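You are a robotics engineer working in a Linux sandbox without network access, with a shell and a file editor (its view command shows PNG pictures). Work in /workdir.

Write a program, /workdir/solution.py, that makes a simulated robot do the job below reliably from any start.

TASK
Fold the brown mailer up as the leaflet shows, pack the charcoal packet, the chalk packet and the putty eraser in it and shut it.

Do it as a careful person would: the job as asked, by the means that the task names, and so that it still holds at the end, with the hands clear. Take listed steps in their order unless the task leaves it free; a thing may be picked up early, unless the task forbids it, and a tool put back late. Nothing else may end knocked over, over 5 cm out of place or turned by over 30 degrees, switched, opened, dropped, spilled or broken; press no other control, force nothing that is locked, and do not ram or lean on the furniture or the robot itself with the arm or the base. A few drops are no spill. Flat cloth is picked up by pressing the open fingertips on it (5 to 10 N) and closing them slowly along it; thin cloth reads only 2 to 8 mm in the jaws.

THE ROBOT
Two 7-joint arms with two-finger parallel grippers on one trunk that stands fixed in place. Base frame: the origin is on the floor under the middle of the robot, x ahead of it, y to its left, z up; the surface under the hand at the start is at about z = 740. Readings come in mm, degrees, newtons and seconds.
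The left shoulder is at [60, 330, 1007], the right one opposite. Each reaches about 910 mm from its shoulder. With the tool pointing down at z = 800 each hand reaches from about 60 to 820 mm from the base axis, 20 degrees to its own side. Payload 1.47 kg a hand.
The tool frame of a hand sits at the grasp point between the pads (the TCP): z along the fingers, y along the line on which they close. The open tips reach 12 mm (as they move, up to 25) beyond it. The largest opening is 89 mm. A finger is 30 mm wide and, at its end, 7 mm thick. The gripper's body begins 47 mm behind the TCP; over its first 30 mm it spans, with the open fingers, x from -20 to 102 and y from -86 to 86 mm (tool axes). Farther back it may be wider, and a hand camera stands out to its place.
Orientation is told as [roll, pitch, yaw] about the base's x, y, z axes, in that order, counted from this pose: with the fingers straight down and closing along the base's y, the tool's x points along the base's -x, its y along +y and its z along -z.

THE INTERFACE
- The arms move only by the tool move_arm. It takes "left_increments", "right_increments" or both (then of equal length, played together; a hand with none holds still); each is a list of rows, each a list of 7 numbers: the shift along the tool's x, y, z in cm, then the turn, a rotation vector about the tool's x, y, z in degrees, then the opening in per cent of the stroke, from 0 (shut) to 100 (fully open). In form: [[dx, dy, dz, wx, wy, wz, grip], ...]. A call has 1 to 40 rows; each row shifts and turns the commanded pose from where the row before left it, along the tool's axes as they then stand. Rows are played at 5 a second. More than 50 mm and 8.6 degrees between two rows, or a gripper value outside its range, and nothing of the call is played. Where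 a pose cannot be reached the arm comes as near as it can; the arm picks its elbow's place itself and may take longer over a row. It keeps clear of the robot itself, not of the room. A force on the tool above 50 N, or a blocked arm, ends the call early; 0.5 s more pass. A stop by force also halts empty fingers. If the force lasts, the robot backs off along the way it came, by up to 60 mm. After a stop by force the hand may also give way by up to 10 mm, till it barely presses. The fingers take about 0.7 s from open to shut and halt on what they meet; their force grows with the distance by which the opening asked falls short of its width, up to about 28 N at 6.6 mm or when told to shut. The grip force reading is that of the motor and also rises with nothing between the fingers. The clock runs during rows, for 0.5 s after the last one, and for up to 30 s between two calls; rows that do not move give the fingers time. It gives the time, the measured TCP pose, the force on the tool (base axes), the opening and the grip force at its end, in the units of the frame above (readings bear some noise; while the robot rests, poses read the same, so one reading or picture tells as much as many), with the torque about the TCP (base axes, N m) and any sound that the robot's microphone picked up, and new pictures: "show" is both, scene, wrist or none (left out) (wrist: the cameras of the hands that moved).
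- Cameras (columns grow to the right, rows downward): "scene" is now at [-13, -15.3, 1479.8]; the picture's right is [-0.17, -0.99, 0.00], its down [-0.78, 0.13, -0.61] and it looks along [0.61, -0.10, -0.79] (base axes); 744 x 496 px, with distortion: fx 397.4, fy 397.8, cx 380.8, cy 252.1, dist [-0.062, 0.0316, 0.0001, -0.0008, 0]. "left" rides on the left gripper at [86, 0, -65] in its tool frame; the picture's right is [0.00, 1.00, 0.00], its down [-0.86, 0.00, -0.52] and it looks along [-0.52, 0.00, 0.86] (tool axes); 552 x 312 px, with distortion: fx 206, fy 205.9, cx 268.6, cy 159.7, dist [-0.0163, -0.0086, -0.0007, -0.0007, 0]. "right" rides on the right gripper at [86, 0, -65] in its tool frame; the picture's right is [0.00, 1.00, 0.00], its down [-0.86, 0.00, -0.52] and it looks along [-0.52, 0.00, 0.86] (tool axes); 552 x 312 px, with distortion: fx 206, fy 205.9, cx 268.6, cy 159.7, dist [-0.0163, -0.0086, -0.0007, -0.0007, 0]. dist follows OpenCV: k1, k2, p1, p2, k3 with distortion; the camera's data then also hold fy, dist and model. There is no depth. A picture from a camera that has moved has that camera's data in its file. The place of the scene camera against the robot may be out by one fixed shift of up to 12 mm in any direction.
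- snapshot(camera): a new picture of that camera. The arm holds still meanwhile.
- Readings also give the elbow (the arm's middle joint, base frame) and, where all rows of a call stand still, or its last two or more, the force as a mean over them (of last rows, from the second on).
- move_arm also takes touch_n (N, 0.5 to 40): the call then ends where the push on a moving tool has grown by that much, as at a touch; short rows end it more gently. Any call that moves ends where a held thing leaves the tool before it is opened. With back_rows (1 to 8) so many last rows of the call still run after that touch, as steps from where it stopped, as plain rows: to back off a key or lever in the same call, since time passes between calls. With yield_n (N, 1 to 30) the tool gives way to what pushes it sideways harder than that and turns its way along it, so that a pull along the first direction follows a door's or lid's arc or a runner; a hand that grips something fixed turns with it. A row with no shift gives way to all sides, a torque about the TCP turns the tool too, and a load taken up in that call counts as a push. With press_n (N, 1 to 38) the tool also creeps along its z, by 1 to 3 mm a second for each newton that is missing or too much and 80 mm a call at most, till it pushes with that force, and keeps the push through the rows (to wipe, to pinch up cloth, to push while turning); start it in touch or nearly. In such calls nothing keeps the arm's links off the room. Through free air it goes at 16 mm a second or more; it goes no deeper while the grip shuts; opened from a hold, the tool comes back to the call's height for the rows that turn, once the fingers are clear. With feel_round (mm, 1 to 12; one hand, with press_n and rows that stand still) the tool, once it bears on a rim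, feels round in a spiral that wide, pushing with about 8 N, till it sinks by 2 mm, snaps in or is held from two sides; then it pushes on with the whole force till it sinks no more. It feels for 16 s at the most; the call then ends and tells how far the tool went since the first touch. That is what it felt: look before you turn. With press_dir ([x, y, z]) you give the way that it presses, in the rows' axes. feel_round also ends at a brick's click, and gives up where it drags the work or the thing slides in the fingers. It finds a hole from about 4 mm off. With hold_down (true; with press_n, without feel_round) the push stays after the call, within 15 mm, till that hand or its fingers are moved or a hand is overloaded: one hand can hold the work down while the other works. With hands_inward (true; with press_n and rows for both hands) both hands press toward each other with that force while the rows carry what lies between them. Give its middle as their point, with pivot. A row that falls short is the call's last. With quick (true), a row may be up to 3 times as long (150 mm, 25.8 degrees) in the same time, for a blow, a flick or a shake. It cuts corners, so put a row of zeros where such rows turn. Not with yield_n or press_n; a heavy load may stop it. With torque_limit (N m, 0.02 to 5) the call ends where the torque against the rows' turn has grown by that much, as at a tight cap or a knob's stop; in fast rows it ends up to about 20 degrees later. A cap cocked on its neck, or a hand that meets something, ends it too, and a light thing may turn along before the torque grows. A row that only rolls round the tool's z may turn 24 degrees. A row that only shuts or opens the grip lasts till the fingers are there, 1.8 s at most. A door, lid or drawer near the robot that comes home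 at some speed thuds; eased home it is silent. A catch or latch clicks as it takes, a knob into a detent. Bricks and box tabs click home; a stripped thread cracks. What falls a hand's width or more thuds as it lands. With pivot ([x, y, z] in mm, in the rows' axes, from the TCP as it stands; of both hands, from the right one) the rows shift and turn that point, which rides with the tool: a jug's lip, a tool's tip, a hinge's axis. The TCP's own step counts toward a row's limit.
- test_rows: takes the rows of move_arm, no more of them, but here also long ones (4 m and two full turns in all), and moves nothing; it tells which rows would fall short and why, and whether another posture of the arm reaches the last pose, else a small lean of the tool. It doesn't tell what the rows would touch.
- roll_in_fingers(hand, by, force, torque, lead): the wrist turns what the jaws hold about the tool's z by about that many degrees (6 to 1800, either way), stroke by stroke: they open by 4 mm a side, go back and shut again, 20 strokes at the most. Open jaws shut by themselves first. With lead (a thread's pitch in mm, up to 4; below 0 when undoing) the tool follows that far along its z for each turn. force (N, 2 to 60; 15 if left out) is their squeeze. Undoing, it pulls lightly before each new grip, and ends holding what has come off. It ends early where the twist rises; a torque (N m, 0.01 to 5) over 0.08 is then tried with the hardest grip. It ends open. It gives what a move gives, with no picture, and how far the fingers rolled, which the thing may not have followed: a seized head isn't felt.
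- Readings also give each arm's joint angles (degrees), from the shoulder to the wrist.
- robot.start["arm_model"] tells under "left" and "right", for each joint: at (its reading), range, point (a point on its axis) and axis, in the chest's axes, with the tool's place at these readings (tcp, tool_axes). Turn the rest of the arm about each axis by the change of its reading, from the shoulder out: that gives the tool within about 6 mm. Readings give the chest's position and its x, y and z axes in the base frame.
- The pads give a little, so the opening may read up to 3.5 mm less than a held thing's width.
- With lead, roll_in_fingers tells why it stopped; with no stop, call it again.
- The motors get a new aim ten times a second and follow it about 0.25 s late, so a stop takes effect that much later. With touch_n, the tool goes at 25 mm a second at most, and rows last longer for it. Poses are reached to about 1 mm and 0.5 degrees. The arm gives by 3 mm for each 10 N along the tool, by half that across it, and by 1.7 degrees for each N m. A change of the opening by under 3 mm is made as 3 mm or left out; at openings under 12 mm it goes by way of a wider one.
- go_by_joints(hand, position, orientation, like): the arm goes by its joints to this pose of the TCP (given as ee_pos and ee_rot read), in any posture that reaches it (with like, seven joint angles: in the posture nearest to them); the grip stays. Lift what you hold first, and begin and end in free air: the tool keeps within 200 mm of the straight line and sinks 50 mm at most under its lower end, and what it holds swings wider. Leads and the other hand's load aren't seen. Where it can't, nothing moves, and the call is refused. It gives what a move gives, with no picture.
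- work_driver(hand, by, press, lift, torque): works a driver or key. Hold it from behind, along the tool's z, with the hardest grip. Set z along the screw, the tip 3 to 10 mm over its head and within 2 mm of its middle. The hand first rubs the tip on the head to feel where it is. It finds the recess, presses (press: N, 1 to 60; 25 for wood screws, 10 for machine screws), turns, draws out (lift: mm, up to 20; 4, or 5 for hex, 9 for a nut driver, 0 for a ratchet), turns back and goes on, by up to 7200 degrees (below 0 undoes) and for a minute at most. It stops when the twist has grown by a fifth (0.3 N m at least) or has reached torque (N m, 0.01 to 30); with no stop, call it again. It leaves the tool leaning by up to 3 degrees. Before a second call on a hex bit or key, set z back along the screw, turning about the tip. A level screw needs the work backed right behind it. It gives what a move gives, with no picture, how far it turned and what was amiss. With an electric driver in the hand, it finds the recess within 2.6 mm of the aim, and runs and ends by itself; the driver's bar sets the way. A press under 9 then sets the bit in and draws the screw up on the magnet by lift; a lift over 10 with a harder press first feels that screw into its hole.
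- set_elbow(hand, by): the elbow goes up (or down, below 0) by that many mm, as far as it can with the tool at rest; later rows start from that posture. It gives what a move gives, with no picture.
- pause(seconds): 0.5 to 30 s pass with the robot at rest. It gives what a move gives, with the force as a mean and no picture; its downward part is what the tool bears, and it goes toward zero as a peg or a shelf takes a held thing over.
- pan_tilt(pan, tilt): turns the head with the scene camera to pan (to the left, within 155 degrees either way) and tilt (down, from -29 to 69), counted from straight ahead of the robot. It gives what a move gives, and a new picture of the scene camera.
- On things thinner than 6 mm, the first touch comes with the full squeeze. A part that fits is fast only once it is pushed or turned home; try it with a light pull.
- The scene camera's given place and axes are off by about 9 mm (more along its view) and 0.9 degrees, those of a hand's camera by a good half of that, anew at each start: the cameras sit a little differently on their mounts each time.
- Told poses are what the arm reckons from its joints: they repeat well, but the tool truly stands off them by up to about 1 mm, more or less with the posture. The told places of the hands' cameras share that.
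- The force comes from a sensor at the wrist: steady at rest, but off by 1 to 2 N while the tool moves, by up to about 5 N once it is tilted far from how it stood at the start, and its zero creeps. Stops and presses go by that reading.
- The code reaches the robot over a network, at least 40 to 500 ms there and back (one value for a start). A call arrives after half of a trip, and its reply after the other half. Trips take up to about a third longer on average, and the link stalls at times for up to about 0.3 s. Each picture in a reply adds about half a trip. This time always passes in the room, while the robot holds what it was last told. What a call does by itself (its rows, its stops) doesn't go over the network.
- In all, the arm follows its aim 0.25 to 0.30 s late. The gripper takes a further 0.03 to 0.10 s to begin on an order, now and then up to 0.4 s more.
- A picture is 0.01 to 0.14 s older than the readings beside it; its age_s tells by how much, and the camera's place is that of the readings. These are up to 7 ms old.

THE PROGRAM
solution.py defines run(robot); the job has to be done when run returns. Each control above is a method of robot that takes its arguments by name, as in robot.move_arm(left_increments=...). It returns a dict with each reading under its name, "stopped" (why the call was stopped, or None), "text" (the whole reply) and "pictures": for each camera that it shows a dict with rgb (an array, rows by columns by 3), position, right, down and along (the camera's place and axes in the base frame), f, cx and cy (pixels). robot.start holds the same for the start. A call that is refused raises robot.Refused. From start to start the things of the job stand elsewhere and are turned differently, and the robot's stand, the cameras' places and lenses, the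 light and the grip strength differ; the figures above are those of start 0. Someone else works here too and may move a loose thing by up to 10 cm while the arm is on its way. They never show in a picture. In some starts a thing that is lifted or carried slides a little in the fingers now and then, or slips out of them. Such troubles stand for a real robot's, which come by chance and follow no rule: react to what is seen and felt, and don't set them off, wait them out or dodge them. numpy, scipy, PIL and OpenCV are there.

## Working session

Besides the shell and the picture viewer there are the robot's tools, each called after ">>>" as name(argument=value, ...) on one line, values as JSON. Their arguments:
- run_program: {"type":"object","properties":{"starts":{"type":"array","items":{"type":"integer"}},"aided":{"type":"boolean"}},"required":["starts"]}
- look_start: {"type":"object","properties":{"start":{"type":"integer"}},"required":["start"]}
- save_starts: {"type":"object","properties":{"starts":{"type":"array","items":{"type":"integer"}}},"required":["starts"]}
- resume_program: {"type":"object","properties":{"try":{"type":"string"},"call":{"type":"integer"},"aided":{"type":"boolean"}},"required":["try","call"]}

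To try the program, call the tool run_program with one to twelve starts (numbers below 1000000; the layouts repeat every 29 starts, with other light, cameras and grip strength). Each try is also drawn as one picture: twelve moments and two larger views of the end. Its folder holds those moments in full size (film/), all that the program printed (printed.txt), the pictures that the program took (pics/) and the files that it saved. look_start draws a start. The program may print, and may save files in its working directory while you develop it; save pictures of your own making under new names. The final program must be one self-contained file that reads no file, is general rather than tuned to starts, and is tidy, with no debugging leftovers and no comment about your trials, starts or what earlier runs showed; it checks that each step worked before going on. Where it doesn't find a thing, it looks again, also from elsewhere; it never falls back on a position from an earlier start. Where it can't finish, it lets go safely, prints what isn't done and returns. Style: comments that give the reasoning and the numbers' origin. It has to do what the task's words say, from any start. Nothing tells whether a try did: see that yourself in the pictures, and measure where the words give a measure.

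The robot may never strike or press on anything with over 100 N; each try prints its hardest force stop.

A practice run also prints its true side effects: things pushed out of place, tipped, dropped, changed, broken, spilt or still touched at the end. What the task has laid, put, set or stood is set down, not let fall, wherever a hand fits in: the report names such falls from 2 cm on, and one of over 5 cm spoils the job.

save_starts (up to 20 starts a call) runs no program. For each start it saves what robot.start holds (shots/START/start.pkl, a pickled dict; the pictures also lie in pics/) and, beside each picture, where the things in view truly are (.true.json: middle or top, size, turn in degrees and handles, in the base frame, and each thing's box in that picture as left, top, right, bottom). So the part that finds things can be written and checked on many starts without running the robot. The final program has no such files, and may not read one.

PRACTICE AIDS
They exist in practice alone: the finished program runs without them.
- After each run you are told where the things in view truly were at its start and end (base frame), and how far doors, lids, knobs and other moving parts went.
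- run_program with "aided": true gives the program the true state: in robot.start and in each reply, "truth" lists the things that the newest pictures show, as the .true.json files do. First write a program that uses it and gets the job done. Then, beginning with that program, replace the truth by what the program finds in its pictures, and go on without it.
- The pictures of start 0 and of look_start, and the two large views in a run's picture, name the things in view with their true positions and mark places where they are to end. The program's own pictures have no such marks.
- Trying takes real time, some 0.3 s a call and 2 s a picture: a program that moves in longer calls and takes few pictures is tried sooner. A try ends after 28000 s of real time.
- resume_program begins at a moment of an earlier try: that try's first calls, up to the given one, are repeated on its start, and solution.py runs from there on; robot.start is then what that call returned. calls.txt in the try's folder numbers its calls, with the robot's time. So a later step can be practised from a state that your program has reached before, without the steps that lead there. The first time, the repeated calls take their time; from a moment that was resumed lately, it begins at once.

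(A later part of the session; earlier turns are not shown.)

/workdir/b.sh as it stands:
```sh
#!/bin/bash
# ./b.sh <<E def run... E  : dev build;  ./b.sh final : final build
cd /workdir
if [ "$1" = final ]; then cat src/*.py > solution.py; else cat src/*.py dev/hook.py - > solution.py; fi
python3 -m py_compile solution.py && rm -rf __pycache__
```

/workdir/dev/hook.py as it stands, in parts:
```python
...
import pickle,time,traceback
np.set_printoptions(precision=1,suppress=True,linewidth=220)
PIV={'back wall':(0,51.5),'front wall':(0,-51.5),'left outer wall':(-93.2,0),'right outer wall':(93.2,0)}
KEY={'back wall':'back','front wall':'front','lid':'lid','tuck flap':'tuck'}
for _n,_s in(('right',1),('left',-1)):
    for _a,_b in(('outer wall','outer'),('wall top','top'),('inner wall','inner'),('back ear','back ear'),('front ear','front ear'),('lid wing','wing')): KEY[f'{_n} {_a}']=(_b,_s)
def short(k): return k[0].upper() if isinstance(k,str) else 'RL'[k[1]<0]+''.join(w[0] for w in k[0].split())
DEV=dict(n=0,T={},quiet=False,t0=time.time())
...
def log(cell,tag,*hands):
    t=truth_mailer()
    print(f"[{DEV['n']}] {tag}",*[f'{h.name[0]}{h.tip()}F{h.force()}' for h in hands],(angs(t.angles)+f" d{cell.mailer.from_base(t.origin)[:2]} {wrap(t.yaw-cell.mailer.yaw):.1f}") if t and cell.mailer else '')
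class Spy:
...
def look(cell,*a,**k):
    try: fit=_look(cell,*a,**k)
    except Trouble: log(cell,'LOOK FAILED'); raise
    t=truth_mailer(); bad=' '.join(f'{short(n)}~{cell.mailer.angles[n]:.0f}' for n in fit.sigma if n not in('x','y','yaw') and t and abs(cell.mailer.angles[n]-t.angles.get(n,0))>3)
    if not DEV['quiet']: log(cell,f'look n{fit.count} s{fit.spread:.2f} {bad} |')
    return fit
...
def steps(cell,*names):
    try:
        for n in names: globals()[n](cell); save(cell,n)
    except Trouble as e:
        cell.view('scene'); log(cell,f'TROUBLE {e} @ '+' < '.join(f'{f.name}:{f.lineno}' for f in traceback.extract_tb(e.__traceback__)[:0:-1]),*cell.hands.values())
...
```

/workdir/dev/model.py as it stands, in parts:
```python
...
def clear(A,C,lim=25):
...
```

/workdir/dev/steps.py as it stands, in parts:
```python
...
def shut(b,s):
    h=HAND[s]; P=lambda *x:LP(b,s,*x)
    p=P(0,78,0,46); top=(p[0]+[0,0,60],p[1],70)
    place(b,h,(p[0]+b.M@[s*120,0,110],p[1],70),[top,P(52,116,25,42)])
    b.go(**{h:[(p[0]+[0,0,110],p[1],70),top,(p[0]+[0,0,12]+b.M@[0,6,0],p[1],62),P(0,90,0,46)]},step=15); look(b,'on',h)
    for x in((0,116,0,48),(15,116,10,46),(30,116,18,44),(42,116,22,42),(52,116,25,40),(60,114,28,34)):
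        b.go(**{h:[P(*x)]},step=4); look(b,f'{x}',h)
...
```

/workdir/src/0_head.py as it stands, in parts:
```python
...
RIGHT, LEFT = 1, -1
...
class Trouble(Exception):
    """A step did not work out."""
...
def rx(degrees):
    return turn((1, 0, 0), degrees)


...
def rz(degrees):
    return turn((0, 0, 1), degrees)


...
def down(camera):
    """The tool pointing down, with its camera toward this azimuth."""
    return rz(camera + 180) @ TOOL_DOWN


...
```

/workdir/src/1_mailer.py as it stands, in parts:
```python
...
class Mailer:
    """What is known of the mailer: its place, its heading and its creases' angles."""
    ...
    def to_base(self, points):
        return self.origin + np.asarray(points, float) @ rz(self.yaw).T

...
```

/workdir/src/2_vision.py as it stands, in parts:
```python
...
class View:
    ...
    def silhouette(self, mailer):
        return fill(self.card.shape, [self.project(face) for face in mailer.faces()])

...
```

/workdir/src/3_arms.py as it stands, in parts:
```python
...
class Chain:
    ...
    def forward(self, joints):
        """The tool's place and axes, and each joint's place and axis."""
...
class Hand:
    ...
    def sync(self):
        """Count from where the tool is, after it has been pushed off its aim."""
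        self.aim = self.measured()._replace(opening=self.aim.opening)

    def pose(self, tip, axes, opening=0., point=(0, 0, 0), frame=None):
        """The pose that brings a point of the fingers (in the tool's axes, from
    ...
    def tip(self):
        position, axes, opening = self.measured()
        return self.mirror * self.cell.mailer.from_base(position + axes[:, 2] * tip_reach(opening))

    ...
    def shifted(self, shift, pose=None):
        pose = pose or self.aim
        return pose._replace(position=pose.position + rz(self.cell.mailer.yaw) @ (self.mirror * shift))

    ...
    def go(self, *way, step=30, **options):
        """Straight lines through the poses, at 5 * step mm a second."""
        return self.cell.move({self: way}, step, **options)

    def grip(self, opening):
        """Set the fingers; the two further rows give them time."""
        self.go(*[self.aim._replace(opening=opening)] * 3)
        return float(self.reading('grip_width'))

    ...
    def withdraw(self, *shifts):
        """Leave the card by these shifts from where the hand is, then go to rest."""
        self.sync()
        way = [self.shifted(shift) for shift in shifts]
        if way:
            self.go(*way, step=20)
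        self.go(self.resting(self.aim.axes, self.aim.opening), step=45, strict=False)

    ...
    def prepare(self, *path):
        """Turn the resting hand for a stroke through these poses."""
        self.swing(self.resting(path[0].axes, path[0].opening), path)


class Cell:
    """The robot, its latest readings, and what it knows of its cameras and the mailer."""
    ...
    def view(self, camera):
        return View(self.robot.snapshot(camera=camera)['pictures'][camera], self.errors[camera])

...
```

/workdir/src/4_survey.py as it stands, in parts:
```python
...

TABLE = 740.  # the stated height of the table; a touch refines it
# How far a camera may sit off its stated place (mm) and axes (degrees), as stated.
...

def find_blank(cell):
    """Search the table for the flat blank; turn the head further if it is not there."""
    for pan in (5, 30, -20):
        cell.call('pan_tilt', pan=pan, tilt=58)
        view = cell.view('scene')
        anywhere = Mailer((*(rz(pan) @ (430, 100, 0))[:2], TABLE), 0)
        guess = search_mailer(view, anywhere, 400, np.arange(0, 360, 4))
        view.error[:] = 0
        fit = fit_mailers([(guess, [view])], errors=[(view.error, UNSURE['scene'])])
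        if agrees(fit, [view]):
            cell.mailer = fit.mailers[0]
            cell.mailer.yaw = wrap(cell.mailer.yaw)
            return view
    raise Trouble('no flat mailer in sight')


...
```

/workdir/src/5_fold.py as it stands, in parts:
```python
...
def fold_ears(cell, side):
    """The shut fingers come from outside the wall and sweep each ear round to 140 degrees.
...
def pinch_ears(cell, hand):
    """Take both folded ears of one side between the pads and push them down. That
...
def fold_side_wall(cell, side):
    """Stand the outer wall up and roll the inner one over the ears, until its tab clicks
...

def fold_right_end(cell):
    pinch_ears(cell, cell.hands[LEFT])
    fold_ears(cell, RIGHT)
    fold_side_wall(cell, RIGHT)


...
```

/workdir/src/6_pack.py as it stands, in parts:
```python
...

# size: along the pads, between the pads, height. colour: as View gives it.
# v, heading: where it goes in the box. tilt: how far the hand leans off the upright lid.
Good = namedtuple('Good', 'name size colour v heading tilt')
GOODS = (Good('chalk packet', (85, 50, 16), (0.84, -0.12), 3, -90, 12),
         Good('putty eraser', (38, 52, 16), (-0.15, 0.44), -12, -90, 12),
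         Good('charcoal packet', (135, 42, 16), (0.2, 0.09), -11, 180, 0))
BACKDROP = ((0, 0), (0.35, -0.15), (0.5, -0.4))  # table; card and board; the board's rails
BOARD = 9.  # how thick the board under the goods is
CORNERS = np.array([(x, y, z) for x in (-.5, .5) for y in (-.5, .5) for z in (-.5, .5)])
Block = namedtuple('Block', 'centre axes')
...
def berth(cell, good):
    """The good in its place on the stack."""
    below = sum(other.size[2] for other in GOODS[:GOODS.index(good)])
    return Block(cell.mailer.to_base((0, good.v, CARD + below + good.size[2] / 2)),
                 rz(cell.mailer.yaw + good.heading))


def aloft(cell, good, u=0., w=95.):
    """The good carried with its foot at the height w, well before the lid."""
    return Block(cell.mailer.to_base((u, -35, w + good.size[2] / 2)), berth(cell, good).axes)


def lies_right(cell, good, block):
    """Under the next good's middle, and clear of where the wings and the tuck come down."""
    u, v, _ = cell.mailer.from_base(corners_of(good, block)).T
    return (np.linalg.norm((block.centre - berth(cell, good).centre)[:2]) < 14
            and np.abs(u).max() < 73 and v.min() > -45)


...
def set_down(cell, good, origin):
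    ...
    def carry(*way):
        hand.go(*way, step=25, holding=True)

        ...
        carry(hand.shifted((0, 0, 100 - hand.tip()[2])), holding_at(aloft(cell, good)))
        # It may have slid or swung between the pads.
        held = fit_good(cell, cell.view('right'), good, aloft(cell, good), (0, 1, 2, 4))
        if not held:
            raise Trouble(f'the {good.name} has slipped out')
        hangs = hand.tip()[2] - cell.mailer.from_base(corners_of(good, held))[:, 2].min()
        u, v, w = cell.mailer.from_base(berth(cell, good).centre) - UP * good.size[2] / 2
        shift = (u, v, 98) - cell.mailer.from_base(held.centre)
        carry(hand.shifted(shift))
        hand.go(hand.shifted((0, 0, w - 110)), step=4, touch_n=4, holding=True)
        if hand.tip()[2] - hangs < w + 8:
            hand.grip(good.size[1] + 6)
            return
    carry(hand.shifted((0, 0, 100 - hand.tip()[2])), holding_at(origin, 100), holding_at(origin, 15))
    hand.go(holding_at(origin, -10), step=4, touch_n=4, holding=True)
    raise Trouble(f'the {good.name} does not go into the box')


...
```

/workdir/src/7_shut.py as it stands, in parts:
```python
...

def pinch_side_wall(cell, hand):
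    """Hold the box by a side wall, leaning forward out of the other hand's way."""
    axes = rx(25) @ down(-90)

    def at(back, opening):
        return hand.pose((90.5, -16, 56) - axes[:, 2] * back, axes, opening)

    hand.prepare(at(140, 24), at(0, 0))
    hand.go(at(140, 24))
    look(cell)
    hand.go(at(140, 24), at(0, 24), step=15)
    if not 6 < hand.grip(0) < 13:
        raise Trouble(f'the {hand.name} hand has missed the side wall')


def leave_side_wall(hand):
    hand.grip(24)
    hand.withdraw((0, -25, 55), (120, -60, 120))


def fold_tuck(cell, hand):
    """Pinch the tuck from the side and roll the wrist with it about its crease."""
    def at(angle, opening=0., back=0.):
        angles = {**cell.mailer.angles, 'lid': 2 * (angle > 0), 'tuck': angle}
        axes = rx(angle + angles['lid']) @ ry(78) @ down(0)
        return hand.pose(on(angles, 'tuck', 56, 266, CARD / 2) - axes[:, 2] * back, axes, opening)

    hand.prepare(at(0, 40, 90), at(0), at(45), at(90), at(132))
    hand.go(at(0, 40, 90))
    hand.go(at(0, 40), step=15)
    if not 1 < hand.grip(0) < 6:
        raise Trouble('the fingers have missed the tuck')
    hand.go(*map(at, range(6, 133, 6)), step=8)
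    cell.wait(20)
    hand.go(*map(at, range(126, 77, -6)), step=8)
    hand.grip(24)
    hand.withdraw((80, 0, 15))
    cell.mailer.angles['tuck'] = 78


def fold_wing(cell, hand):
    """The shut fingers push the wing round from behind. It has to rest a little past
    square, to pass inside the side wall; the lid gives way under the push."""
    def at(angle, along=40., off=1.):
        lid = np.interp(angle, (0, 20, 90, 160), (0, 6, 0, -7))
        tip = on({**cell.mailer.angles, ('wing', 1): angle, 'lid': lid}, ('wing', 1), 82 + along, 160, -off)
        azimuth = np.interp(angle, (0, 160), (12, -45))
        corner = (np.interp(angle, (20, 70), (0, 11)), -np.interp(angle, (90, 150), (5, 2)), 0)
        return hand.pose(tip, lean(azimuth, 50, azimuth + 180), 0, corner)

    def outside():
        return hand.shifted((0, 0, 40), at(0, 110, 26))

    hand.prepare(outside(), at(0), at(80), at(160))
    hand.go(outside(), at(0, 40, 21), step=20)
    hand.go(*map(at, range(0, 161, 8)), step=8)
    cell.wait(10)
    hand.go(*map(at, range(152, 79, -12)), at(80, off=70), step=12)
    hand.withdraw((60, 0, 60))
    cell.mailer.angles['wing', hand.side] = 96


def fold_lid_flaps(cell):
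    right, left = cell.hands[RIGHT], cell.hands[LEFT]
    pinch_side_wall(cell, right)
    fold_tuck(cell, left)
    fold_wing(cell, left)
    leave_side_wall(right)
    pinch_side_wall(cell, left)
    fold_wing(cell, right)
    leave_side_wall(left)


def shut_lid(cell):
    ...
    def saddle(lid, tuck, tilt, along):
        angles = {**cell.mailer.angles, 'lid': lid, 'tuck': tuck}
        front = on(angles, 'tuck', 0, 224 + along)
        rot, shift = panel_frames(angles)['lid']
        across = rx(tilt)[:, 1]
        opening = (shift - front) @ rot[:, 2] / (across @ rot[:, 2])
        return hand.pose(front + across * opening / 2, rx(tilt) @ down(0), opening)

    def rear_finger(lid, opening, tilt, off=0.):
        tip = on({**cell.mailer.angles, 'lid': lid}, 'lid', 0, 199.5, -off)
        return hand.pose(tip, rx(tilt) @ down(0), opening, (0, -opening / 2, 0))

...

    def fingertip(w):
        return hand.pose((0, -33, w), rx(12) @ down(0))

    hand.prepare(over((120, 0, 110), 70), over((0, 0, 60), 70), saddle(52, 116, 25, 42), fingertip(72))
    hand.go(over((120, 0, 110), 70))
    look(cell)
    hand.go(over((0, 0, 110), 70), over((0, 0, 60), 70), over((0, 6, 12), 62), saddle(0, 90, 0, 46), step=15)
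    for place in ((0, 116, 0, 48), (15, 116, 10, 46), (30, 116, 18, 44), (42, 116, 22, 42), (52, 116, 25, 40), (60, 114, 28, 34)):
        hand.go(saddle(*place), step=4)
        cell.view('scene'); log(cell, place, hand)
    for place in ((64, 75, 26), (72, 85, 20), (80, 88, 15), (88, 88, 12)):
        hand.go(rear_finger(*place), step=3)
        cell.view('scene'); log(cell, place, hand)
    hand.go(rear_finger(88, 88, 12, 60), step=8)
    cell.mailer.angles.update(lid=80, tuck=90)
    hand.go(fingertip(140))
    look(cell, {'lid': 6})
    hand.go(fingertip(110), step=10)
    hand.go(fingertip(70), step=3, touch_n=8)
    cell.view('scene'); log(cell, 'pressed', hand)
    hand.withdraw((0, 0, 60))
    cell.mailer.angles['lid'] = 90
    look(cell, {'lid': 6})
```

>>> resume_program(try="072_start7", call=350, aided=true)

```text
start 7: the program ran to its end; ended at 776 s after 67 calls; force stops 0; side effects: charcoal is still touched; picture: runs/073_start7/film.png
truly, at the start (base frame, mm): brown mailer middle [299.0, 194.0, 741.0], turned -82.0 degrees; charcoal packet middle [462.0, -105.0, 757.0], turned 15.0 degrees; brown mailer inside top [303.0, 195.0, 743.0], turned -82.0 degrees; chalk packet middle [480.0, -189.0, 757.0], turned 12.0 degrees; putty eraser middle [497.0, -269.0, 757.0], turned 9.0 degrees; brown mailer lid middle [472.0, 219.0, 741.0], turned to -0.0 degrees (shut 90.0, open 0.0); brown mailer left lid wing middle [455.0, 326.0, 741.0], turned to 0.0 degrees (shut 90.0, open 0.0); goods board middle [479.0, -185.0, 750.0], turned 12.0 degrees; brown mailer tuck flap middle [554.0, 231.0, 741.0], turned to -0.0 degrees (shut 90.0, open 0.0); brown mailer back wall middle [386.0, 207.0, 741.0], turned to -0.0 degrees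 (shut 90.0, open 0.0); brown mailer left back ear middle [369.0, 318.0, 741.0], turned to 0.0 degrees (shut 90.0, open 0.0); brown mailer right lid wing middle [486.0, 111.0, 741.0], turned to 0.0 degrees (shut 90.0, open 0.0); brown mailer right back ear middle [401.0, 95.0, 741.0], turned to 0.0 degrees (shut 90.0, open 0.0); brown mailer left outer wall middle [281.0, 323.0, 741.0], turned to -0.0 degrees (shut 90.0, open 0.0); brown mailer left wall top middle [275.0, 362.0, 741.0], turned to 0.0 degrees (shut 90.0, open 0.0); mailer leaflet middle [759.0, 194.0, 873.0], turned -88.0 degrees
truly, at the end (base frame, mm): brown mailer middle [422.0, 206.0, 741.0], turned -89.0 degrees; charcoal packet middle [407.0, 208.0, 841.0], turned -90.0 degrees; brown mailer inside top [426.0, 206.0, 743.0], turned -89.0 degrees; chalk packet middle [427.0, 206.0, 751.0], turned 1.0 degrees; putty eraser middle [411.0, 206.0, 767.0], turned 91.0 degrees; brown mailer lid middle [477.0, 207.0, 864.0], turned to -1.5 degrees (shut 90.0, open 0.0); brown mailer front wall middle [370.0, 206.0, 778.0], turned to 89.8 degrees (shut 90.0, open 0.0); brown mailer left wall top middle [421.0, 296.0, 814.0], turned to 93.6 degrees (shut 90.0, open 0.0); brown mailer right wall top middle [423.0, 116.0, 815.0], turned to 82.3 degrees (shut 90.0, open 0.0); brown mailer back wall middle [474.0, 207.0, 778.0], turned to 89.0 degrees (shut 90.0, open 0.0); brown mailer tuck flap middle [481.0, 207.0, 947.0], turned to 0.0 degrees (shut 90.0, open 0.0); brown mailer left inner wall middle [421.0, 293.0, 778.0], turned to 85.9 degrees (shut 90.0, open 0.0); brown mailer right inner wall middle [423.0, 120.0, 780.0], turned to 97.1 degrees (shut 90.0, open 0.0); brown mailer left outer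 wall middle [421.0, 300.0, 778.0], turned to 89.6 degrees (shut 90.0, open 0.0); brown mailer right outer wall middle [423.0, 113.0, 778.0], turned to 89.7 degrees (shut 90.0, open 0.0); brown mailer left lid wing middle [476.0, 316.0, 863.0], turned to 0.0 degrees (shut 90.0, open 0.0)
truly, parts that move: brown mailer lid turns from 90 (shut) to 0 (open) degrees: -0 at the start, -2.4 to -0 on the way, -1.5 at the end; brown mailer left lid wing turns from 90 (shut) to 0 (open) degrees: 0 at the start, 0 to 0 on the way, 0 at the end; brown mailer tuck flap turns from 90 (shut) to 0 (open) degrees: -0 at the start, -0 to -0 on the way, 0 at the end; brown mailer back wall turns from 90 (shut) to 0 (open) degrees: -0 at the start, -0 to 89.3 on the way, 89 at the end; brown mailer left back ear turns from 90 (shut) to 0 (open) degrees: 0 at the start, 0 to 89.5 on the way, 89.5 at the end; brown mailer right lid wing turns from 90 (shut) to 0 (open) degrees: 0 at the start, 0 to 0.1 on the way, 0.1 at the end; brown mailer right back ear turns from 90 (shut) to 0 (open) degrees: 0 at the start, 0 to 89.5 on the way, 89.5 at the end; brown mailer left outer wall turns from 90 (shut) to 0 (open) degrees: -0 at the start, -0 to 89.6 on the way, 89.6 at the end
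] held r[ -0.9 -14.   56. ]F[ 4.5 -1.   9.4] l[250.7 -31.6 189.6]F[-0.2 -0.4 -0.4] B89 F90 L-2 Ro90 Rt82 Ri97 Rbe90 Lo90 Lt94 Li86 Lbe90 d[-1.3  1.8] -0.3
[279] held r[ -0.1 -11.5  60.3]F[ 0.4 -0.  -0.2] l[250.8 -31.5 189.4]F[-0.2 -0.2 -0.3] B89 F90 L-2 Ro90 Rt82 Ri97 Rbe90 Lo90 Lt94 Li86 Lbe90 d[-1.3  2. ] -0.1
[282] held r[ -0.2 -11.2  50.1]F[ 0.2 -0.  -0.4] l[250.9 -31.5 189.4]F[-0.2 -0.4 -0.3] B89 F90 L-2 Ro90 Rt82 Ri97 Rbe90 Lo90 Lt94 Li86 Lbe90 d[-1.3  2.4] -0.1
[285] held r[ -0.4 -11.2  44.5]F[-0.2 -0.2  0.3] l[250.9 -31.5 189.4]F[-0.2 -0.2 -0.3] B89 F90 L-2 Ro90 Rt82 Ri97 Rbe90 Lo90 Lt94 Li86 Lbe90 d[-1.1  2.4] -0.1
[288] held r[ -0.1 -10.8  40.5]F[ 1.   0.3 -0.1] l[250.8 -31.5 189.4]F[-0.2 -0.2 -0.2] B89 F90 L-2 Ro90 Rt82 Ri97 Rbe90 Lo90 Lt94 Li86 Lbe90 d[-1.3  2.4] -0.1
[291] held r[ -0.3 -10.8  37.7]F[ 0.3 -0.4  0.2] l[250.8 -31.5 189.4]F[-0.2 -0.2 -0.3] B89 F90 L-2 Ro90 Rt82 Ri97 Rbe90 Lo90 Lt94 Li86 Lbe90 d[-1.1  3.4] -0.1
[296] held r[-0.  -8.2 59.8]F[ 0.6 -0.2 -0.3] l[250.8 -31.5 189.4]F[-0.3 -0.3 -0.3] B89 F90 L-2 Ro90 Rt82 Ri97 Rbe90 Lo90 Lt94 Li86 Lbe90 d[-0.7  3.6] 0.3
[299] held r[-0.1 -8.5 49.9]F[ 0.4 -0.2 -0.3] l[250.8 -31.5 189.4]F[-0.2 -0.2 -0.3] B89 F90 L-2 Ro90 Rt82 Ri97 Rbe90 Lo90 Lt94 Li86 Lbe90 d[-0.7  4. ] 0.5
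[302] held r[-0.1 -8.4 44.2]F[ 0.4 -0.3 -0.3] l[250.8 -31.5 189.4]F[-0.2 -0.3 -0.4] B89 F90 L-2 Ro90 Rt82 Ri97 Rbe90 Lo90 Lt94 Li86 Lbe90 d[-0.7  4.4] 0.5
[305] held r[-0.2 -8.2 40.1]F[ 0.4 -0.4  0.2] l[250.9 -31.5 189.4]F[-0.2 -0.3 -0.2] B89 F90 L-2 Ro90 Rt82 Ri97 Rbe90 Lo90 Lt94 Li86 Lbe90 d[-0.7  4.8] 0.3
[308] held r[-0.3 -8.4 37.5]F[ 0.1 -1.   1.5] l[250.8 -31.5 189.5]F[-0.2 -0.3 -0.3] B89 F90 L-2 Ro90 Rt82 Ri97 Rbe90 Lo90 Lt94 Li86 Lbe89 d[-0.7  5.6] 0.3
[313] held r[-0.1 -4.2 59.3]F[ 0.2 -0.4 -0.1] l[250.8 -31.5 189.4]F[-0.2 -0.2 -0.3] B89 F90 L-2 Ro90 Rt82 Ri97 Rbe90 Lo90 Lt94 Li86 Lbe90 d[-0.1  7.4] 0.6
[316] held r[-0.1 -3.8 49.7]F[ 0.4 -0.5 -0.5] l[250.8 -31.5 189.4]F[-0.1 -0.2 -0.3] B89 F90 L-2 Ro90 Rt82 Ri97 Rbe90 Lo90 Lt94 Li86 Lbe90 d[-0.1  7.4] 0.6
[319] held r[-0.2 -4.8 43.6]F[ 0.3 -0.6 -0.1] l[250.8 -31.5 189.4]F[-0.2 -0.2 -0.3] B89 F90 L-2 Ro90 Rt82 Ri97 Rbe90 Lo90 Lt94 Li86 Lbe90 d[-0.3  8.4] 0.7
[322] held r[-0.3 -4.6 39.1]F[ 0.7  0.2 -0.7] l[250.8 -31.5 189.4]F[-0.1 -0.3 -0.3] B89 F90 L-2 Ro90 Rt82 Ri97 Rbe90 Lo90 Lt94 Li86 Lbe90 d[-0.3  8.4] 0.7
[325] held r[ 0.1 -4.8 37. ]F[-0.6 -1.   1.6] l[250.8 -31.5 189.5]F[-0.2 -0.2 -0.4] B89 F90 L-2 Ro90 Rt82 Ri97 Rbe90 Lo90 Lt94 Li86 Lbe89 d[-0.1  9.8] 0.3
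```

```bash
cd /workdir
python3 - <<'E'
p='src/6_pack.py'; s=open(p).read()
i=s.index('# size: along the pads'); j=s.index('BACKDROP =')
s=s[:i]+'''# size: along the pads, between the pads, height. colour: as View gives it.
# v, heading: where it goes in the box. The hand has to lean forward, off the upright
# lid: by a tilt against the good where the pads allow that, else by a roll with it.
Good = namedtuple('Good', 'name size colour v heading tilt roll')
GOODS = (Good('chalk packet', (85, 50, 16), (0.84, -0.12), 2, -90, 12, 0),
         Good('putty eraser', (38, 52, 16), (-0.15, 0.44), -9, -90, 12, 0),
         Good('charcoal packet', (135, 42, 16), (0.2, 0.09), -8, 180, 0, 7))
'''+s[j:]
s=s.replace('''    return Block(cell.mailer.to_base((u, -35, w + good.size[2] / 2)), berth(cell, good).axes)''','''    return Block(cell.mailer.to_base((u, -35, w + good.size[2] / 2)),
                 rz(cell.mailer.yaw) @ rx(good.roll) @ rz(good.heading))''')
s=s.replace("np.abs(u).max() < 73","np.abs(u).max() < 74")
s=s.replace("        carry(hand.shifted(shift))\n","        hand.go(hand.shifted(shift), step=8, holding=True)\n")
open(p,'w').write(s)

p='src/4_survey.py'; s=open(p).read()
s=s.replace('''def find_blank(cell):''','''def gauge(cell, name, angles):
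    """Of these angles for a crease, the one at which the silhouettes hold most card and
    least else. The board looks like card too, so the table's green counts most."""
    views = [cell.view(camera) for camera in ('scene', 'right', 'left')]
    evidence = [2. * view.card - 2. * view.table - 1 for view in views]

    def content(angle):
        trial = Mailer(cell.mailer.origin, cell.mailer.yaw, {**cell.mailer.angles, name: angle})
        return sum((view.silhouette(trial) * score).sum() for view, score in zip(views, evidence))

    cell.mailer.angles[name] = max(angles, key=content)
    return cell.mailer.angles[name]


def find_blank(cell):''')
s=s.replace("TABLE = 740.  # the stated height of the table; a touch refines it","TABLE = 740.  # the stated height of the table")
open(p,'w').write(s)

p='src/5_fold.py'; s=open(p).read()
i=s.index('def fold_right_end')
s=s[:i]+'''def pinch_side_wall(cell, hand, v, w, tilt):
    """Hold the box by a finished side wall, with the fingertips at (v, w), leaning forward."""
    axes = rx(tilt) @ down(-90)

    def at(back, opening):
        return hand.pose((90.3, v, w) - axes[:, 2] * back, axes, opening)

    hand.prepare(at(200 - w, 24), at(0, 0))
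    hand.go(at(200 - w, 24))
    look(cell)
    hand.go(at(200 - w, 24), at(0, 24), step=15)
    if not 6 < hand.grip(0) < 13:
        raise Trouble(f'the {hand.name} hand has missed the side wall')


def leave_wall(hand):
    hand.grip(24)
    hand.withdraw((0, -20, 110 - hand.tip()[2]), (120, -50, 170 - hand.tip()[2]))


def fold_right_end(cell):
    pinch_ears(cell, cell.hands[LEFT])
    fold_ears(cell, RIGHT)
    fold_side_wall(cell, RIGHT)
    for hand in cell.hands.values():
        leave_wall(hand)
    cell.mailer.angles.update({('front ear', LEFT): 82, ('back ear', LEFT): 82})


def fold_left_end(cell):
    pinch_side_wall(cell, cell.hands[RIGHT], 2, 23, 15)
    fold_side_wall(cell, LEFT)
    for hand in cell.hands.values():
        leave_wall(hand)


'''
open(p,'w').write(s)

p='src/7_shut.py'; s=open(p).read()
i=s.index('def pinch_side_wall'); j=s.index('def fold_tuck')
s=s[:i]+s[j:]
s=s.replace("pinch_side_wall(cell, right)","pinch_side_wall(cell, right, -16, 56, 25)").replace("pinch_side_wall(cell, left)","pinch_side_wall(cell, left, -16, 56, 25)").replace("leave_side_wall","leave_wall")
s=s.replace("range(0, 161, 8)","range(0, 155, 7)").replace("range(152, 79, -12)","range(140, 79, -12)").replace("at(160))","at(154))")
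s=s.replace("    cell.mailer.angles['wing', hand.side] = 96\n","    gauge(cell, ('wing', hand.side), range(94, -1, -4))\n")
s=s.replace("    cell.mailer.angles['tuck'] = 78\n","    gauge(cell, 'tuck', range(0, 121, 4))\n")
s=s.replace('''    for place in ((0, 116, 0, 48), (15, 116, 10, 46), (30, 116, 18, 44), (42, 116, 22, 42), (52, 116, 25, 40), (60, 114, 28, 34)):
        hand.go(saddle(*place), step=4)
        cell.view('scene'); log(cell, place, hand)
    for place in ((64, 75, 26), (72, 85, 20), (80, 88, 15), (88, 88, 12)):
        hand.go(rear_finger(*place), step=3)
        cell.view('scene'); log(cell, place, hand)
''','''    hand.go(*(saddle(*place) for place in ((0, 116, 0, 48), (15, 116, 10, 46), (30, 116, 18, 44),
                                           (42, 116, 22, 42), (52, 116, 25, 40), (60, 114, 28, 34))), step=4)
    hand.go(*(rear_finger(*place) for place in ((64, 75, 26), (72, 85, 20), (80, 88, 15), (88, 88, 12))), step=3)
''')
s=s.replace("    cell.view('scene'); log(cell, 'pressed', hand)\n","")
s=s.replace('''    cell.mailer.angles['lid'] = 90
    look(cell, {'lid': 6})
''','''    gauge(cell, 'lid', range(90, -1, -3))
''')
open(p,'w').write(s+'\n\n')

p='src/6_pack.py'; s=open(p).read(); open(p,'w').write(s.rstrip('\n')+'\n\n\n')

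p='dev/hook.py'; s=open(p).read()
s=s.replace("np.set_printoptions(precision=1,suppress=True,linewidth=220)","""np.set_printoptions(precision=1,suppress=True,linewidth=220)
say=print
def print(*a):
    with open('log.txt','a') as f: say(*a,file=f)
    if DEV.get('loud') or 'TROUBLE' in str(a) or 'again' in str(a): say(*a)""")
s+='''_gauge=gauge
def gauge(cell,name,angles):
    a=_gauge(cell,name,angles); log(cell,f'gauge {short(name)}={a} |'); return a
ALL=('survey','fold_front_wall','fold_back_wall','make_room','fold_left_ears','fold_right_end','fold_left_end','pack','fold_lid_flaps','shut_lid')
'''
open(p,'w').write(s)
E
cat > src/8_run.py <<'E'
# -------------------------------------------------------------------- the job

STEPS = ((survey, 'laying the blank square'),
         (fold_front_wall, 'the front wall'),
         (fold_back_wall, 'the back wall'),
         (make_room, 'making room'),
         (fold_left_ears, 'the left ears'),
         (fold_right_end, 'the right end'),
         (fold_left_end, 'the left end'),
         (pack, 'packing the goods'),
         (fold_lid_flaps, 'the tuck and the wings'),
         (shut_lid, 'shutting the lid'))


def let_go(cell):
    """Free both hands from whatever they press or pinch, and lift them clear."""
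    for hand in cell.hands.values():
        hand.sync()
        hand.go(*[hand.aim._replace(opening=max(hand.aim.opening, 24))] * 3, strict=False)
        hand.go(hand.shifted((0, 0, 120)) if cell.mailer else hand.aim, step=15, strict=False)


def run(robot):
    cell = Cell(robot)
    for number, (step, _) in enumerate(STEPS):
        try:
            step(cell)
        except (Trouble, robot.Refused) as trouble:
            let_go(cell)
            print(f'Stopped: {trouble}. Not done: {", ".join(what for _, what in STEPS[number:])}.')
            return
    print('The mailer is folded, packed and shut.')
E
./b.sh <<'E'
def run(robot):
    steps(Cell(Spy(robot)),*ALL)
E
```

```text
(no output)
```

>>> run_program(starts=[0,6,10,20], aided=true)

```text
start 0: the program ran to its end; ended at 865 s after 448 calls; force stops 0; side effects: none; picture: runs/074_start0/film.png
truly, at the start (base frame, mm): brown mailer middle [448.0, 146.0, 741.0], turned -114.0 degrees; charcoal packet middle [597.0, -315.0, 757.0], turned -102.0 degrees; brown mailer inside top [452.0, 144.0, 743.0], turned -114.0 degrees; chalk packet middle [514.0, -293.0, 757.0], turned -105.0 degrees; putty eraser middle [434.0, -272.0, 757.0], turned -108.0 degrees; goods board middle [518.0, -294.0, 750.0], turned -105.0 degrees; brown mailer back wall middle [529.0, 110.0, 741.0], turned to -0.0 degrees (shut 90.0, open 0.0); brown mailer right back ear middle [482.0, 8.0, 741.0], turned to 0.0 degrees (shut 90.0, open 0.0); brown mailer right outer wall middle [396.0, 26.0, 741.0], turned to -0.0 degrees (shut 90.0, open 0.0); brown mailer left back ear middle [572.0, 214.0, 741.0], turned to 0.0 degrees (shut 90.0, open 0.0); brown mailer front wall middle [368.0, 181.0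, 741.0], turned to -0.0 degrees (shut 90.0, open 0.0); brown mailer lid middle [608.0, 76.0, 741.0], turned to -0.0 degrees (shut 90.0, open 0.0); brown mailer left outer wall middle [500.0, 265.0, 741.0], turned to -0.0 degrees (shut 90.0, open 0.0); brown mailer right lid wing middle [564.0, -23.0, 741.0], turned to 0.0 degrees (shut 90.0, open 0.0); brown mailer right front ear middle [324.0, 77.0, 741.0], turned to -0.0 degrees (shut 90.0, open 0.0); brown mailer right wall top middle [380.0, -10.0, 741.0], turned to 0.0 degrees (shut 90.0, open 0.0)
truly, at the end (base frame, mm): brown mailer left wall top middle [424.0, 258.0, 815.0], turned to 86.8 degrees (shut 90.0, open 0.0); brown mailer right wall top middle [416.0, 77.0, 815.0], turned to 86.3 degrees (shut 90.0, open 0.0); brown mailer left outer wall middle [424.0, 261.0, 778.0], turned to 89.6 degrees (shut 90.0, open 0.0); brown mailer left inner wall middle [424.0, 254.0, 779.0], turned to 92.6 degrees (shut 90.0, open 0.0); brown mailer right outer wall middle [416.0, 74.0, 778.0], turned to 89.6 degrees (shut 90.0, open 0.0); brown mailer right lid wing middle [419.0, 87.0, 786.0], turned to 92.8 degrees (shut 90.0, open 0.0); brown mailer lid middle [420.0, 167.0, 812.0], turned to 91.4 degrees (shut 90.0, open 0.0); brown mailer front wall middle [368.0, 170.0, 778.0], turned to 89.3 degrees (shut 90.0, open 0.0); goods board middle [518.0, -294.0, 750.0], turned -105.0 degrees; brown mailer back wall middle [471.0, 165.0, 778.0], turned to 91.0 degrees (shut 90.0, open 0.0)
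truly, parts that move: brown mailer back wall turns from 90 (shut) to 0 (open) degrees: -0 at the start, -0 to 91.1 on the way, 91 at the end; brown mailer right back ear turns from 90 (shut) to 0 (open) degrees: 0 at the start, -1.5 to 139.7 on the way, 89.5 at the end; brown mailer right outer wall turns from 90 (shut) to 0 (open) degrees: -0 at the start, -0 to 90.3 on the way, 89.6 at the end; brown mailer left back ear turns from 90 (shut) to 0 (open) degrees: 0 at the start, -1.4 to 136.8 on the way, 89.5 at the end; brown mailer front wall turns from 90 (shut) to 0 (open) degrees: -0 at the start, -0 to 132.7 on the way, 89.3 at the end; brown mailer lid turns from 90 (shut) to 0 (open) degrees: -0 at the start, -3.4 to 91.5 on the way, 91.4 at the end; brown mailer left outer wall turns from 90 (shut) to 0 (open) degrees: -0 at the start, -0 to 90.2 on the way, 89.6 at the end; brown mailer right lid wing turns from 90 (shut) to 0 (open) degrees: 0 at the start, 0 to 156 on the way, 92.8 at the end
the charcoal packet has moved; trying again

start 6: the program ran to its end; ended at 124 s after 70 calls; force stops 0; side effects: mailer back is still touched; picture: runs/074_start6/film.png
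truly, at the start (base frame, mm): brown mailer middle [393.0, 208.0, 741.0], turned -116.0 degrees; charcoal packet middle [521.0, -223.0, 757.0], turned -178.0 degrees; brown mailer inside top [396.0, 206.0, 743.0], turned -116.0 degrees; chalk packet middle [523.0, -137.0, 757.0], turned 178.0 degrees; putty eraser middle [525.0, -55.0, 757.0], turned 175.0 degrees; brown mailer left back ear middle [520.0, 270.0, 741.0], turned to 0.0 degrees (shut 90.0, open 0.0); brown mailer left outer wall middle [450.0, 324.0, 741.0], turned to -0.0 degrees (shut 90.0, open 0.0); brown mailer back wall middle [472.0, 168.0, 741.0], turned to -0.0 degrees (shut 90.0, open 0.0); brown mailer left wall top middle [468.0, 360.0, 741.0], turned to 0.0 degrees (shut 90.0, open 0.0); brown mailer left lid wing middle [596.0, 228.0, 741.0], turned to 0.0 degrees (shut 90.0, open 0.0); brown mailer left front ear middle [365.0, 347.0, 741.0], turned to -0.0 degrees (shut 90.0, open 0.0); brown mailer left inner wall middle [485.0, 395.0, 741.0], turned to 0.0 degrees (shut 90.0, open 0.0); brown mailer lid middle [549.0, 130.0, 741.0], turned to -0.0 degrees (shut 90.0, open 0.0); goods board middle [523.0, -141.0, 750.0], turned 179.0 degrees; brown mailer front wall middle [314.0, 247.0, 741.0], turned to -0.0 degrees (shut 90.0, open 0.0); brown mailer right back ear middle [420.0, 68.0, 741.0], turned to 0.0 degrees (shut 90.0, open 0.0)
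truly, at the end (base frame, mm): brown mailer middle [409.0, 251.0, 742.0], turned -87.0 degrees; charcoal packet middle [521.0, -223.0, 757.0], turned -178.0 degrees; brown mailer inside top [413.0, 251.0, 743.0], turned -87.0 degrees; chalk packet middle [523.0, -137.0, 757.0], turned 178.0 degrees; putty eraser middle [525.0, -55.0, 757.0], turned 175.0 degrees; brown mailer back wall middle [497.0, 255.0, 741.0], turned to 0.0 degrees (shut 90.0, open 0.0); brown mailer lid middle [584.0, 259.0, 742.0], turned to 0.0 degrees (shut 90.0, open 0.0); brown mailer right back ear middle [501.0, 142.0, 742.0], turned to 0.1 degrees (shut 90.0, open 0.0); brown mailer left back ear middle [490.0, 368.0, 742.0], turned to 0.1 degrees (shut 90.0, open 0.0); brown mailer front wall middle [323.0, 247.0, 753.0], turned to 18.1 degrees (shut 90.0, open 0.0); brown mailer right lid wing middle [588.0, 151.0, 742.0], turned to 0.1 degrees (shut 90.0, open 0.0); brown mailer right outer wall middle [416.0, 121.0, 742.0], turned to 0.5 degrees (shut 90.0, open 0.0); brown mailer left lid wing middle [577.0, 368.0, 742.0], turned to 0.1 degrees (shut 90.0, open 0.0); brown mailer right front ear middle [330.0, 134.0, 752.0], turned to 0.0 degrees (shut 90.0, open 0.0); brown mailer left outer wall middle [403.0, 381.0, 742.0], turned to 0.5 degrees (shut 90.0, open 0.0); brown mailer tuck flap middle [666.0, 263.0, 742.0], turned to -0.0 degrees (shut 90.0, open 0.0)
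truly, parts that move: brown mailer left back ear turns from 90 (shut) to 0 (open) degrees: 0 at the start, 0 to 0.1 on the way, 0.1 at the end; brown mailer left outer wall turns from 90 (shut) to 0 (open) degrees: -0 at the start, -0 to 0.5 on the way, 0.5 at the end; brown mailer back wall turns from 90 (shut) to 0 (open) degrees: -0 at the start, -0 to -0 on the way, 0 at the end; brown mailer left wall top turns from 90 (shut) to 0 (open) degrees: 0 at the start, 0 to 0.1 on the way, 0.1 at the end; brown mailer left lid wing turns from 90 (shut) to 0 (open) degrees: 0 at the start, 0 to 0.1 on the way, 0.1 at the end; brown mailer left front ear turns from 90 (shut) to 0 (open) degrees: -0 at the start, -0 to -0 on the way, 0 at the end; brown mailer left inner wall turns from 90 (shut) to 0 (open) degrees: 0 at the start, 0 to 0 on the way, 0 at the end; brown mailer lid turns from 90 (shut) to 0 (open) degrees: -0 at the start, -0 to -0 on the way, 0 at the end
[70] TROUBLE a pose was out of reach @ move:656 < go:540 < fold_front_wall:943 r[  29.9 -138.1  102.7]F[-0.9  0.3 -0.6] l[-25.9  81.   11.7]F[ 1.   3.4 30.9] F18 d[-0.7  0.8] -0.2

start 10: the program ran to its end; ended at 789 s after 416 calls; force stops 0; side effects: none; picture: runs/074_start10/film.png
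truly, at the start (base frame, mm): brown mailer middle [463.0, 54.0, 741.0], turned -63.0 degrees; charcoal packet middle [669.0, -288.0, 757.0], turned -48.0 degrees; brown mailer inside top [467.0, 56.0, 743.0], turned -63.0 degrees; chalk packet middle [602.0, -341.0, 757.0], turned -51.0 degrees; putty eraser middle [538.0, -393.0, 757.0], turned -55.0 degrees; brown mailer front wall middle [385.0, 15.0, 741.0], turned to -0.0 degrees (shut 90.0, open 0.0); brown mailer left front ear middle [335.0, 116.0, 741.0], turned to -0.0 degrees (shut 90.0, open 0.0); brown mailer right front ear middle [437.0, -85.0, 741.0], turned to -0.0 degrees (shut 90.0, open 0.0); brown mailer left outer wall middle [404.0, 170.0, 741.0], turned to -0.0 degrees (shut 90.0, open 0.0); goods board middle [605.0, -339.0, 750.0], turned -51.0 degrees; brown mailer back wall middle [542.0, 94.0, 741.0], turned to -0.0 degrees (shut 90.0, open 0.0); brown mailer right outer wall middle [522.0, -61.0, 741.0], turned to -0.0 degrees (shut 90.0, open 0.0); brown mailer left wall top middle [386.0, 206.0, 741.0], turned to 0.0 degrees (shut 90.0, open 0.0); brown mailer left back ear middle [489.0, 194.0, 741.0], turned to 0.0 degrees (shut 90.0, open 0.0); brown mailer right wall top middle [540.0, -97.0, 741.0], turned to 0.0 degrees (shut 90.0, open 0.0); brown mailer left inner wall middle [369.0, 241.0, 741.0], turned to 0.0 degrees (shut 90.0, open 0.0)
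truly, at the end (base frame, mm): brown mailer middle [447.0, 113.0, 741.0], turned -89.0 degrees; charcoal packet middle [437.0, 112.0, 783.0], turned 92.0 degrees; chalk packet middle [448.0, 113.0, 751.0], turned 2.0 degrees; brown mailer left lid wing middle [473.0, 193.0, 864.0], turned to 94.8 degrees (shut 90.0, open 0.0); brown mailer tuck flap middle [471.0, 114.0, 922.0], turned to 77.6 degrees (shut 90.0, open 0.0); brown mailer left wall top middle [445.0, 203.0, 815.0], turned to 85.7 degrees (shut 90.0, open 0.0); brown mailer left front ear middle [416.0, 202.0, 777.0], turned to 89.5 degrees (shut 90.0, open 0.0); brown mailer lid middle [501.0, 114.0, 864.0], turned to -1.3 degrees (shut 90.0, open 0.0); brown mailer left inner wall middle [445.0, 199.0, 779.0], turned to 93.8 degrees (shut 90.0, open 0.0); brown mailer left outer wall middle [445.0, 207.0, 778.0], turned to 89.6 degrees (shut 90.0, open 0.0); brown mailer front wall middle [395.0, 112.0, 778.0], turned to 89.5 degrees (shut 90.0, open 0.0); brown mailer right lid wing middle [503.0, 5.0, 863.0], turned to 0.1 degrees (shut 90.0, open 0.0); brown mailer right wall top middle [449.0, 23.0, 815.0], turned to 85.9 degrees (shut 90.0, open 0.0); brown mailer back wall middle [499.0, 114.0, 778.0], turned to 89.2 degrees (shut 90.0, open 0.0); brown mailer right outer wall middle [449.0, 19.0, 778.0], turned to 89.6 degrees (shut 90.0, open 0.0); brown mailer right inner wall middle [449.0, 27.0, 779.0], turned to 93.5 degrees (shut 90.0, open 0.0)
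truly, parts that move: brown mailer front wall turns from 90 (shut) to 0 (open) degrees: -0 at the start, -0 to 132 on the way, 89.5 at the end; brown mailer left front ear turns from 90 (shut) to 0 (open) degrees: -0 at the start, -0 to 138.3 on the way, 89.5 at the end; brown mailer right front ear turns from 90 (shut) to 0 (open) degrees: -0 at the start, -0 to 151.6 on the way, 89.5 at the end; brown mailer left outer wall turns from 90 (shut) to 0 (open) degrees: -0 at the start, -0 to 90.2 on the way, 89.6 at the end; brown mailer back wall turns from 90 (shut) to 0 (open) degrees: -0 at the start, -0 to 89.5 on the way, 89.2 at the end; brown mailer right outer wall turns from 90 (shut) to 0 (open) degrees: -0 at the start, -0.1 to 90.3 on the way, 89.6 at the end; brown mailer left wall top turns from 90 (shut) to 0 (open) degrees: 0 at the start, -0.1 to 99.3 on the way, 85.7 at the end; brown mailer left back ear turns from 90 (shut) to 0 (open) degrees: 0 at the start, -1.4 to 137.8 on the way, 89.5 at the end
the right arm finds no posture for its next stroke; trying again
[416] TROUBLE the mailer is not where or as it should be @ look:690 < look:1592 < pinch_side_wall:1148 < fold_lid_flaps:1474 r[249.3 -45.3 190. ]F[ 0.4 -0.2 -0.3] l[ 89.5 -76.4 185.9]F[ 0.2 -0.1  0. ] B89 F90 T78 Ro90 Rt86 Ri94 Lo90 Lt86 Li94 Lfe90 Lw95 d[0.7 1.8] -0.1

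start 20: the program ran to its end; ended at 519 s after 241 calls; force stops 0; side effects: mailer left front ear is still touched; mailer left back ear is still touched; mailer right inner is still touched; picture: runs/074_start20/film.png
truly, at the start (base frame, mm): brown mailer middle [491.0, 218.0, 741.0], turned -146.0 degrees; charcoal packet middle [632.0, -206.0, 757.0], turned -104.0 degrees; brown mailer inside top [493.0, 214.0, 743.0], turned -146.0 degrees; chalk packet middle [550.0, -180.0, 757.0], turned -108.0 degrees; putty eraser middle [472.0, -155.0, 757.0], turned -111.0 degrees; brown mailer front wall middle [442.0, 290.0, 741.0], turned to 0.0 degrees (shut 90.0, open 0.0); brown mailer back wall middle [540.0, 144.0, 741.0], turned to -0.0 degrees (shut 90.0, open 0.0); brown mailer right outer wall middle [383.0, 145.0, 741.0], turned to -0.0 degrees (shut 90.0, open 0.0); brown mailer left outer wall middle [599.0, 290.0, 741.0], turned to -0.0 degrees (shut 90.0, open 0.0); brown mailer right front ear middle [349.0, 227.0, 741.0], turned to -0.0 degrees (shut 90.0, open 0.0); brown mailer left front ear middle [536.0, 352.0, 741.0], turned to -0.0 degrees (shut 90.0, open 0.0); goods board middle [554.0, -181.0, 750.0], turned -108.0 degrees; brown mailer right back ear middle [446.0, 83.0, 741.0], turned to 0.0 degrees (shut 90.0, open 0.0); brown mailer left back ear middle [633.0, 209.0, 741.0], turned to 0.0 degrees (shut 90.0, open 0.0); brown mailer right wall top middle [350.0, 123.0, 741.0], turned to 0.0 degrees (shut 90.0, open 0.0); brown mailer left wall top middle [632.0, 312.0, 741.0], turned to 0.0 degrees (shut 90.0, open 0.0)
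truly, at the end (base frame, mm): brown mailer middle [438.0, 214.0, 743.0], turned -88.0 degrees; charcoal packet middle [632.0, -206.0, 757.0], turned -104.0 degrees; brown mailer inside top [442.0, 214.0, 744.0], turned -88.0 degrees; chalk packet middle [550.0, -180.0, 757.0], turned -108.0 degrees; putty eraser middle [472.0, -155.0, 757.0], turned -111.0 degrees; brown mailer left front ear middle [407.0, 303.0, 776.0], turned to 89.9 degrees (shut 90.0, open 0.0); brown mailer left back ear middle [466.0, 305.0, 778.0], turned to 89.9 degrees (shut 90.0, open 0.0); brown mailer right inner wall middle [444.0, 15.0, 788.0], turned to 7.4 degrees (shut 90.0, open 0.0); brown mailer left outer wall middle [434.0, 344.0, 742.0], turned to 0.9 degrees (shut 90.0, open 0.0); brown mailer right wall top middle [443.0, 48.0, 767.0], turned to 8.2 degrees (shut 90.0, open 0.0); brown mailer left wall top middle [433.0, 384.0, 742.0], turned to 0.0 degrees (shut 90.0, open 0.0); brown mailer front wall middle [387.0, 213.0, 779.0], turned to 90.4 degrees (shut 90.0, open 0.0); brown mailer back wall middle [491.0, 216.0, 780.0], turned to 86.6 degrees (shut 90.0, open 0.0); brown mailer left lid wing middle [493.0, 326.0, 863.0], turned to 0.0 degrees (shut 90.0, open 0.0); brown mailer left inner wall middle [432.0, 422.0, 742.0], turned to 0.0 degrees (shut 90.0, open 0.0); brown mailer right outer wall middle [442.0, 85.0, 755.0], turned to 16.1 degrees (shut 90.0, open 0.0)
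truly, parts that move: brown mailer front wall turns from 90 (shut) to 0 (open) degrees: 0 at the start, 0 to 134.1 on the way, 90.4 at the end; brown mailer back wall turns from 90 (shut) to 0 (open) degrees: -0 at the start, -0 to 86.6 on the way, 86.6 at the end; brown mailer right outer wall turns from 90 (shut) to 0 (open) degrees: -0 at the start, -0 to 16.1 on the way, 16.1 at the end; brown mailer left outer wall turns from 90 (shut) to 0 (open) degrees: -0 at the start, -0 to 3.2 on the way, 0.9 at the end; brown mailer right front ear turns from 90 (shut) to 0 (open) degrees: -0 at the start, -0 to 140.3 on the way, 82.5 at the end; brown mailer left front ear turns from 90 (shut) to 0 (open) degrees: -0 at the start, -0 to 139.7 on the way, 89.9 at the end; brown mailer right back ear turns from 90 (shut) to 0 (open) degrees: 0 at the start, -4.4 to 139.5 on the way, 82.3 at the end; brown mailer left back ear turns from 90 (shut) to 0 (open) degrees: 0 at the start, -1.4 to 138.4 on the way, 89.9 at the end
[241] TROUBLE the mailer is not where or as it should be @ look:690 < look:1592 < fold_side_wall:1105 < fold_right_end:1162 r[227.3   0.5  42.6]F[ 0.6  0.3 -0.9] l[92.1  3.6  9.6]F[ 0.3 -0.2  0.6] B87 F90 Ro16 Rt8 Ri7 Lbe90 Lfe90 d[-1.2 -1.8] 0.1
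```

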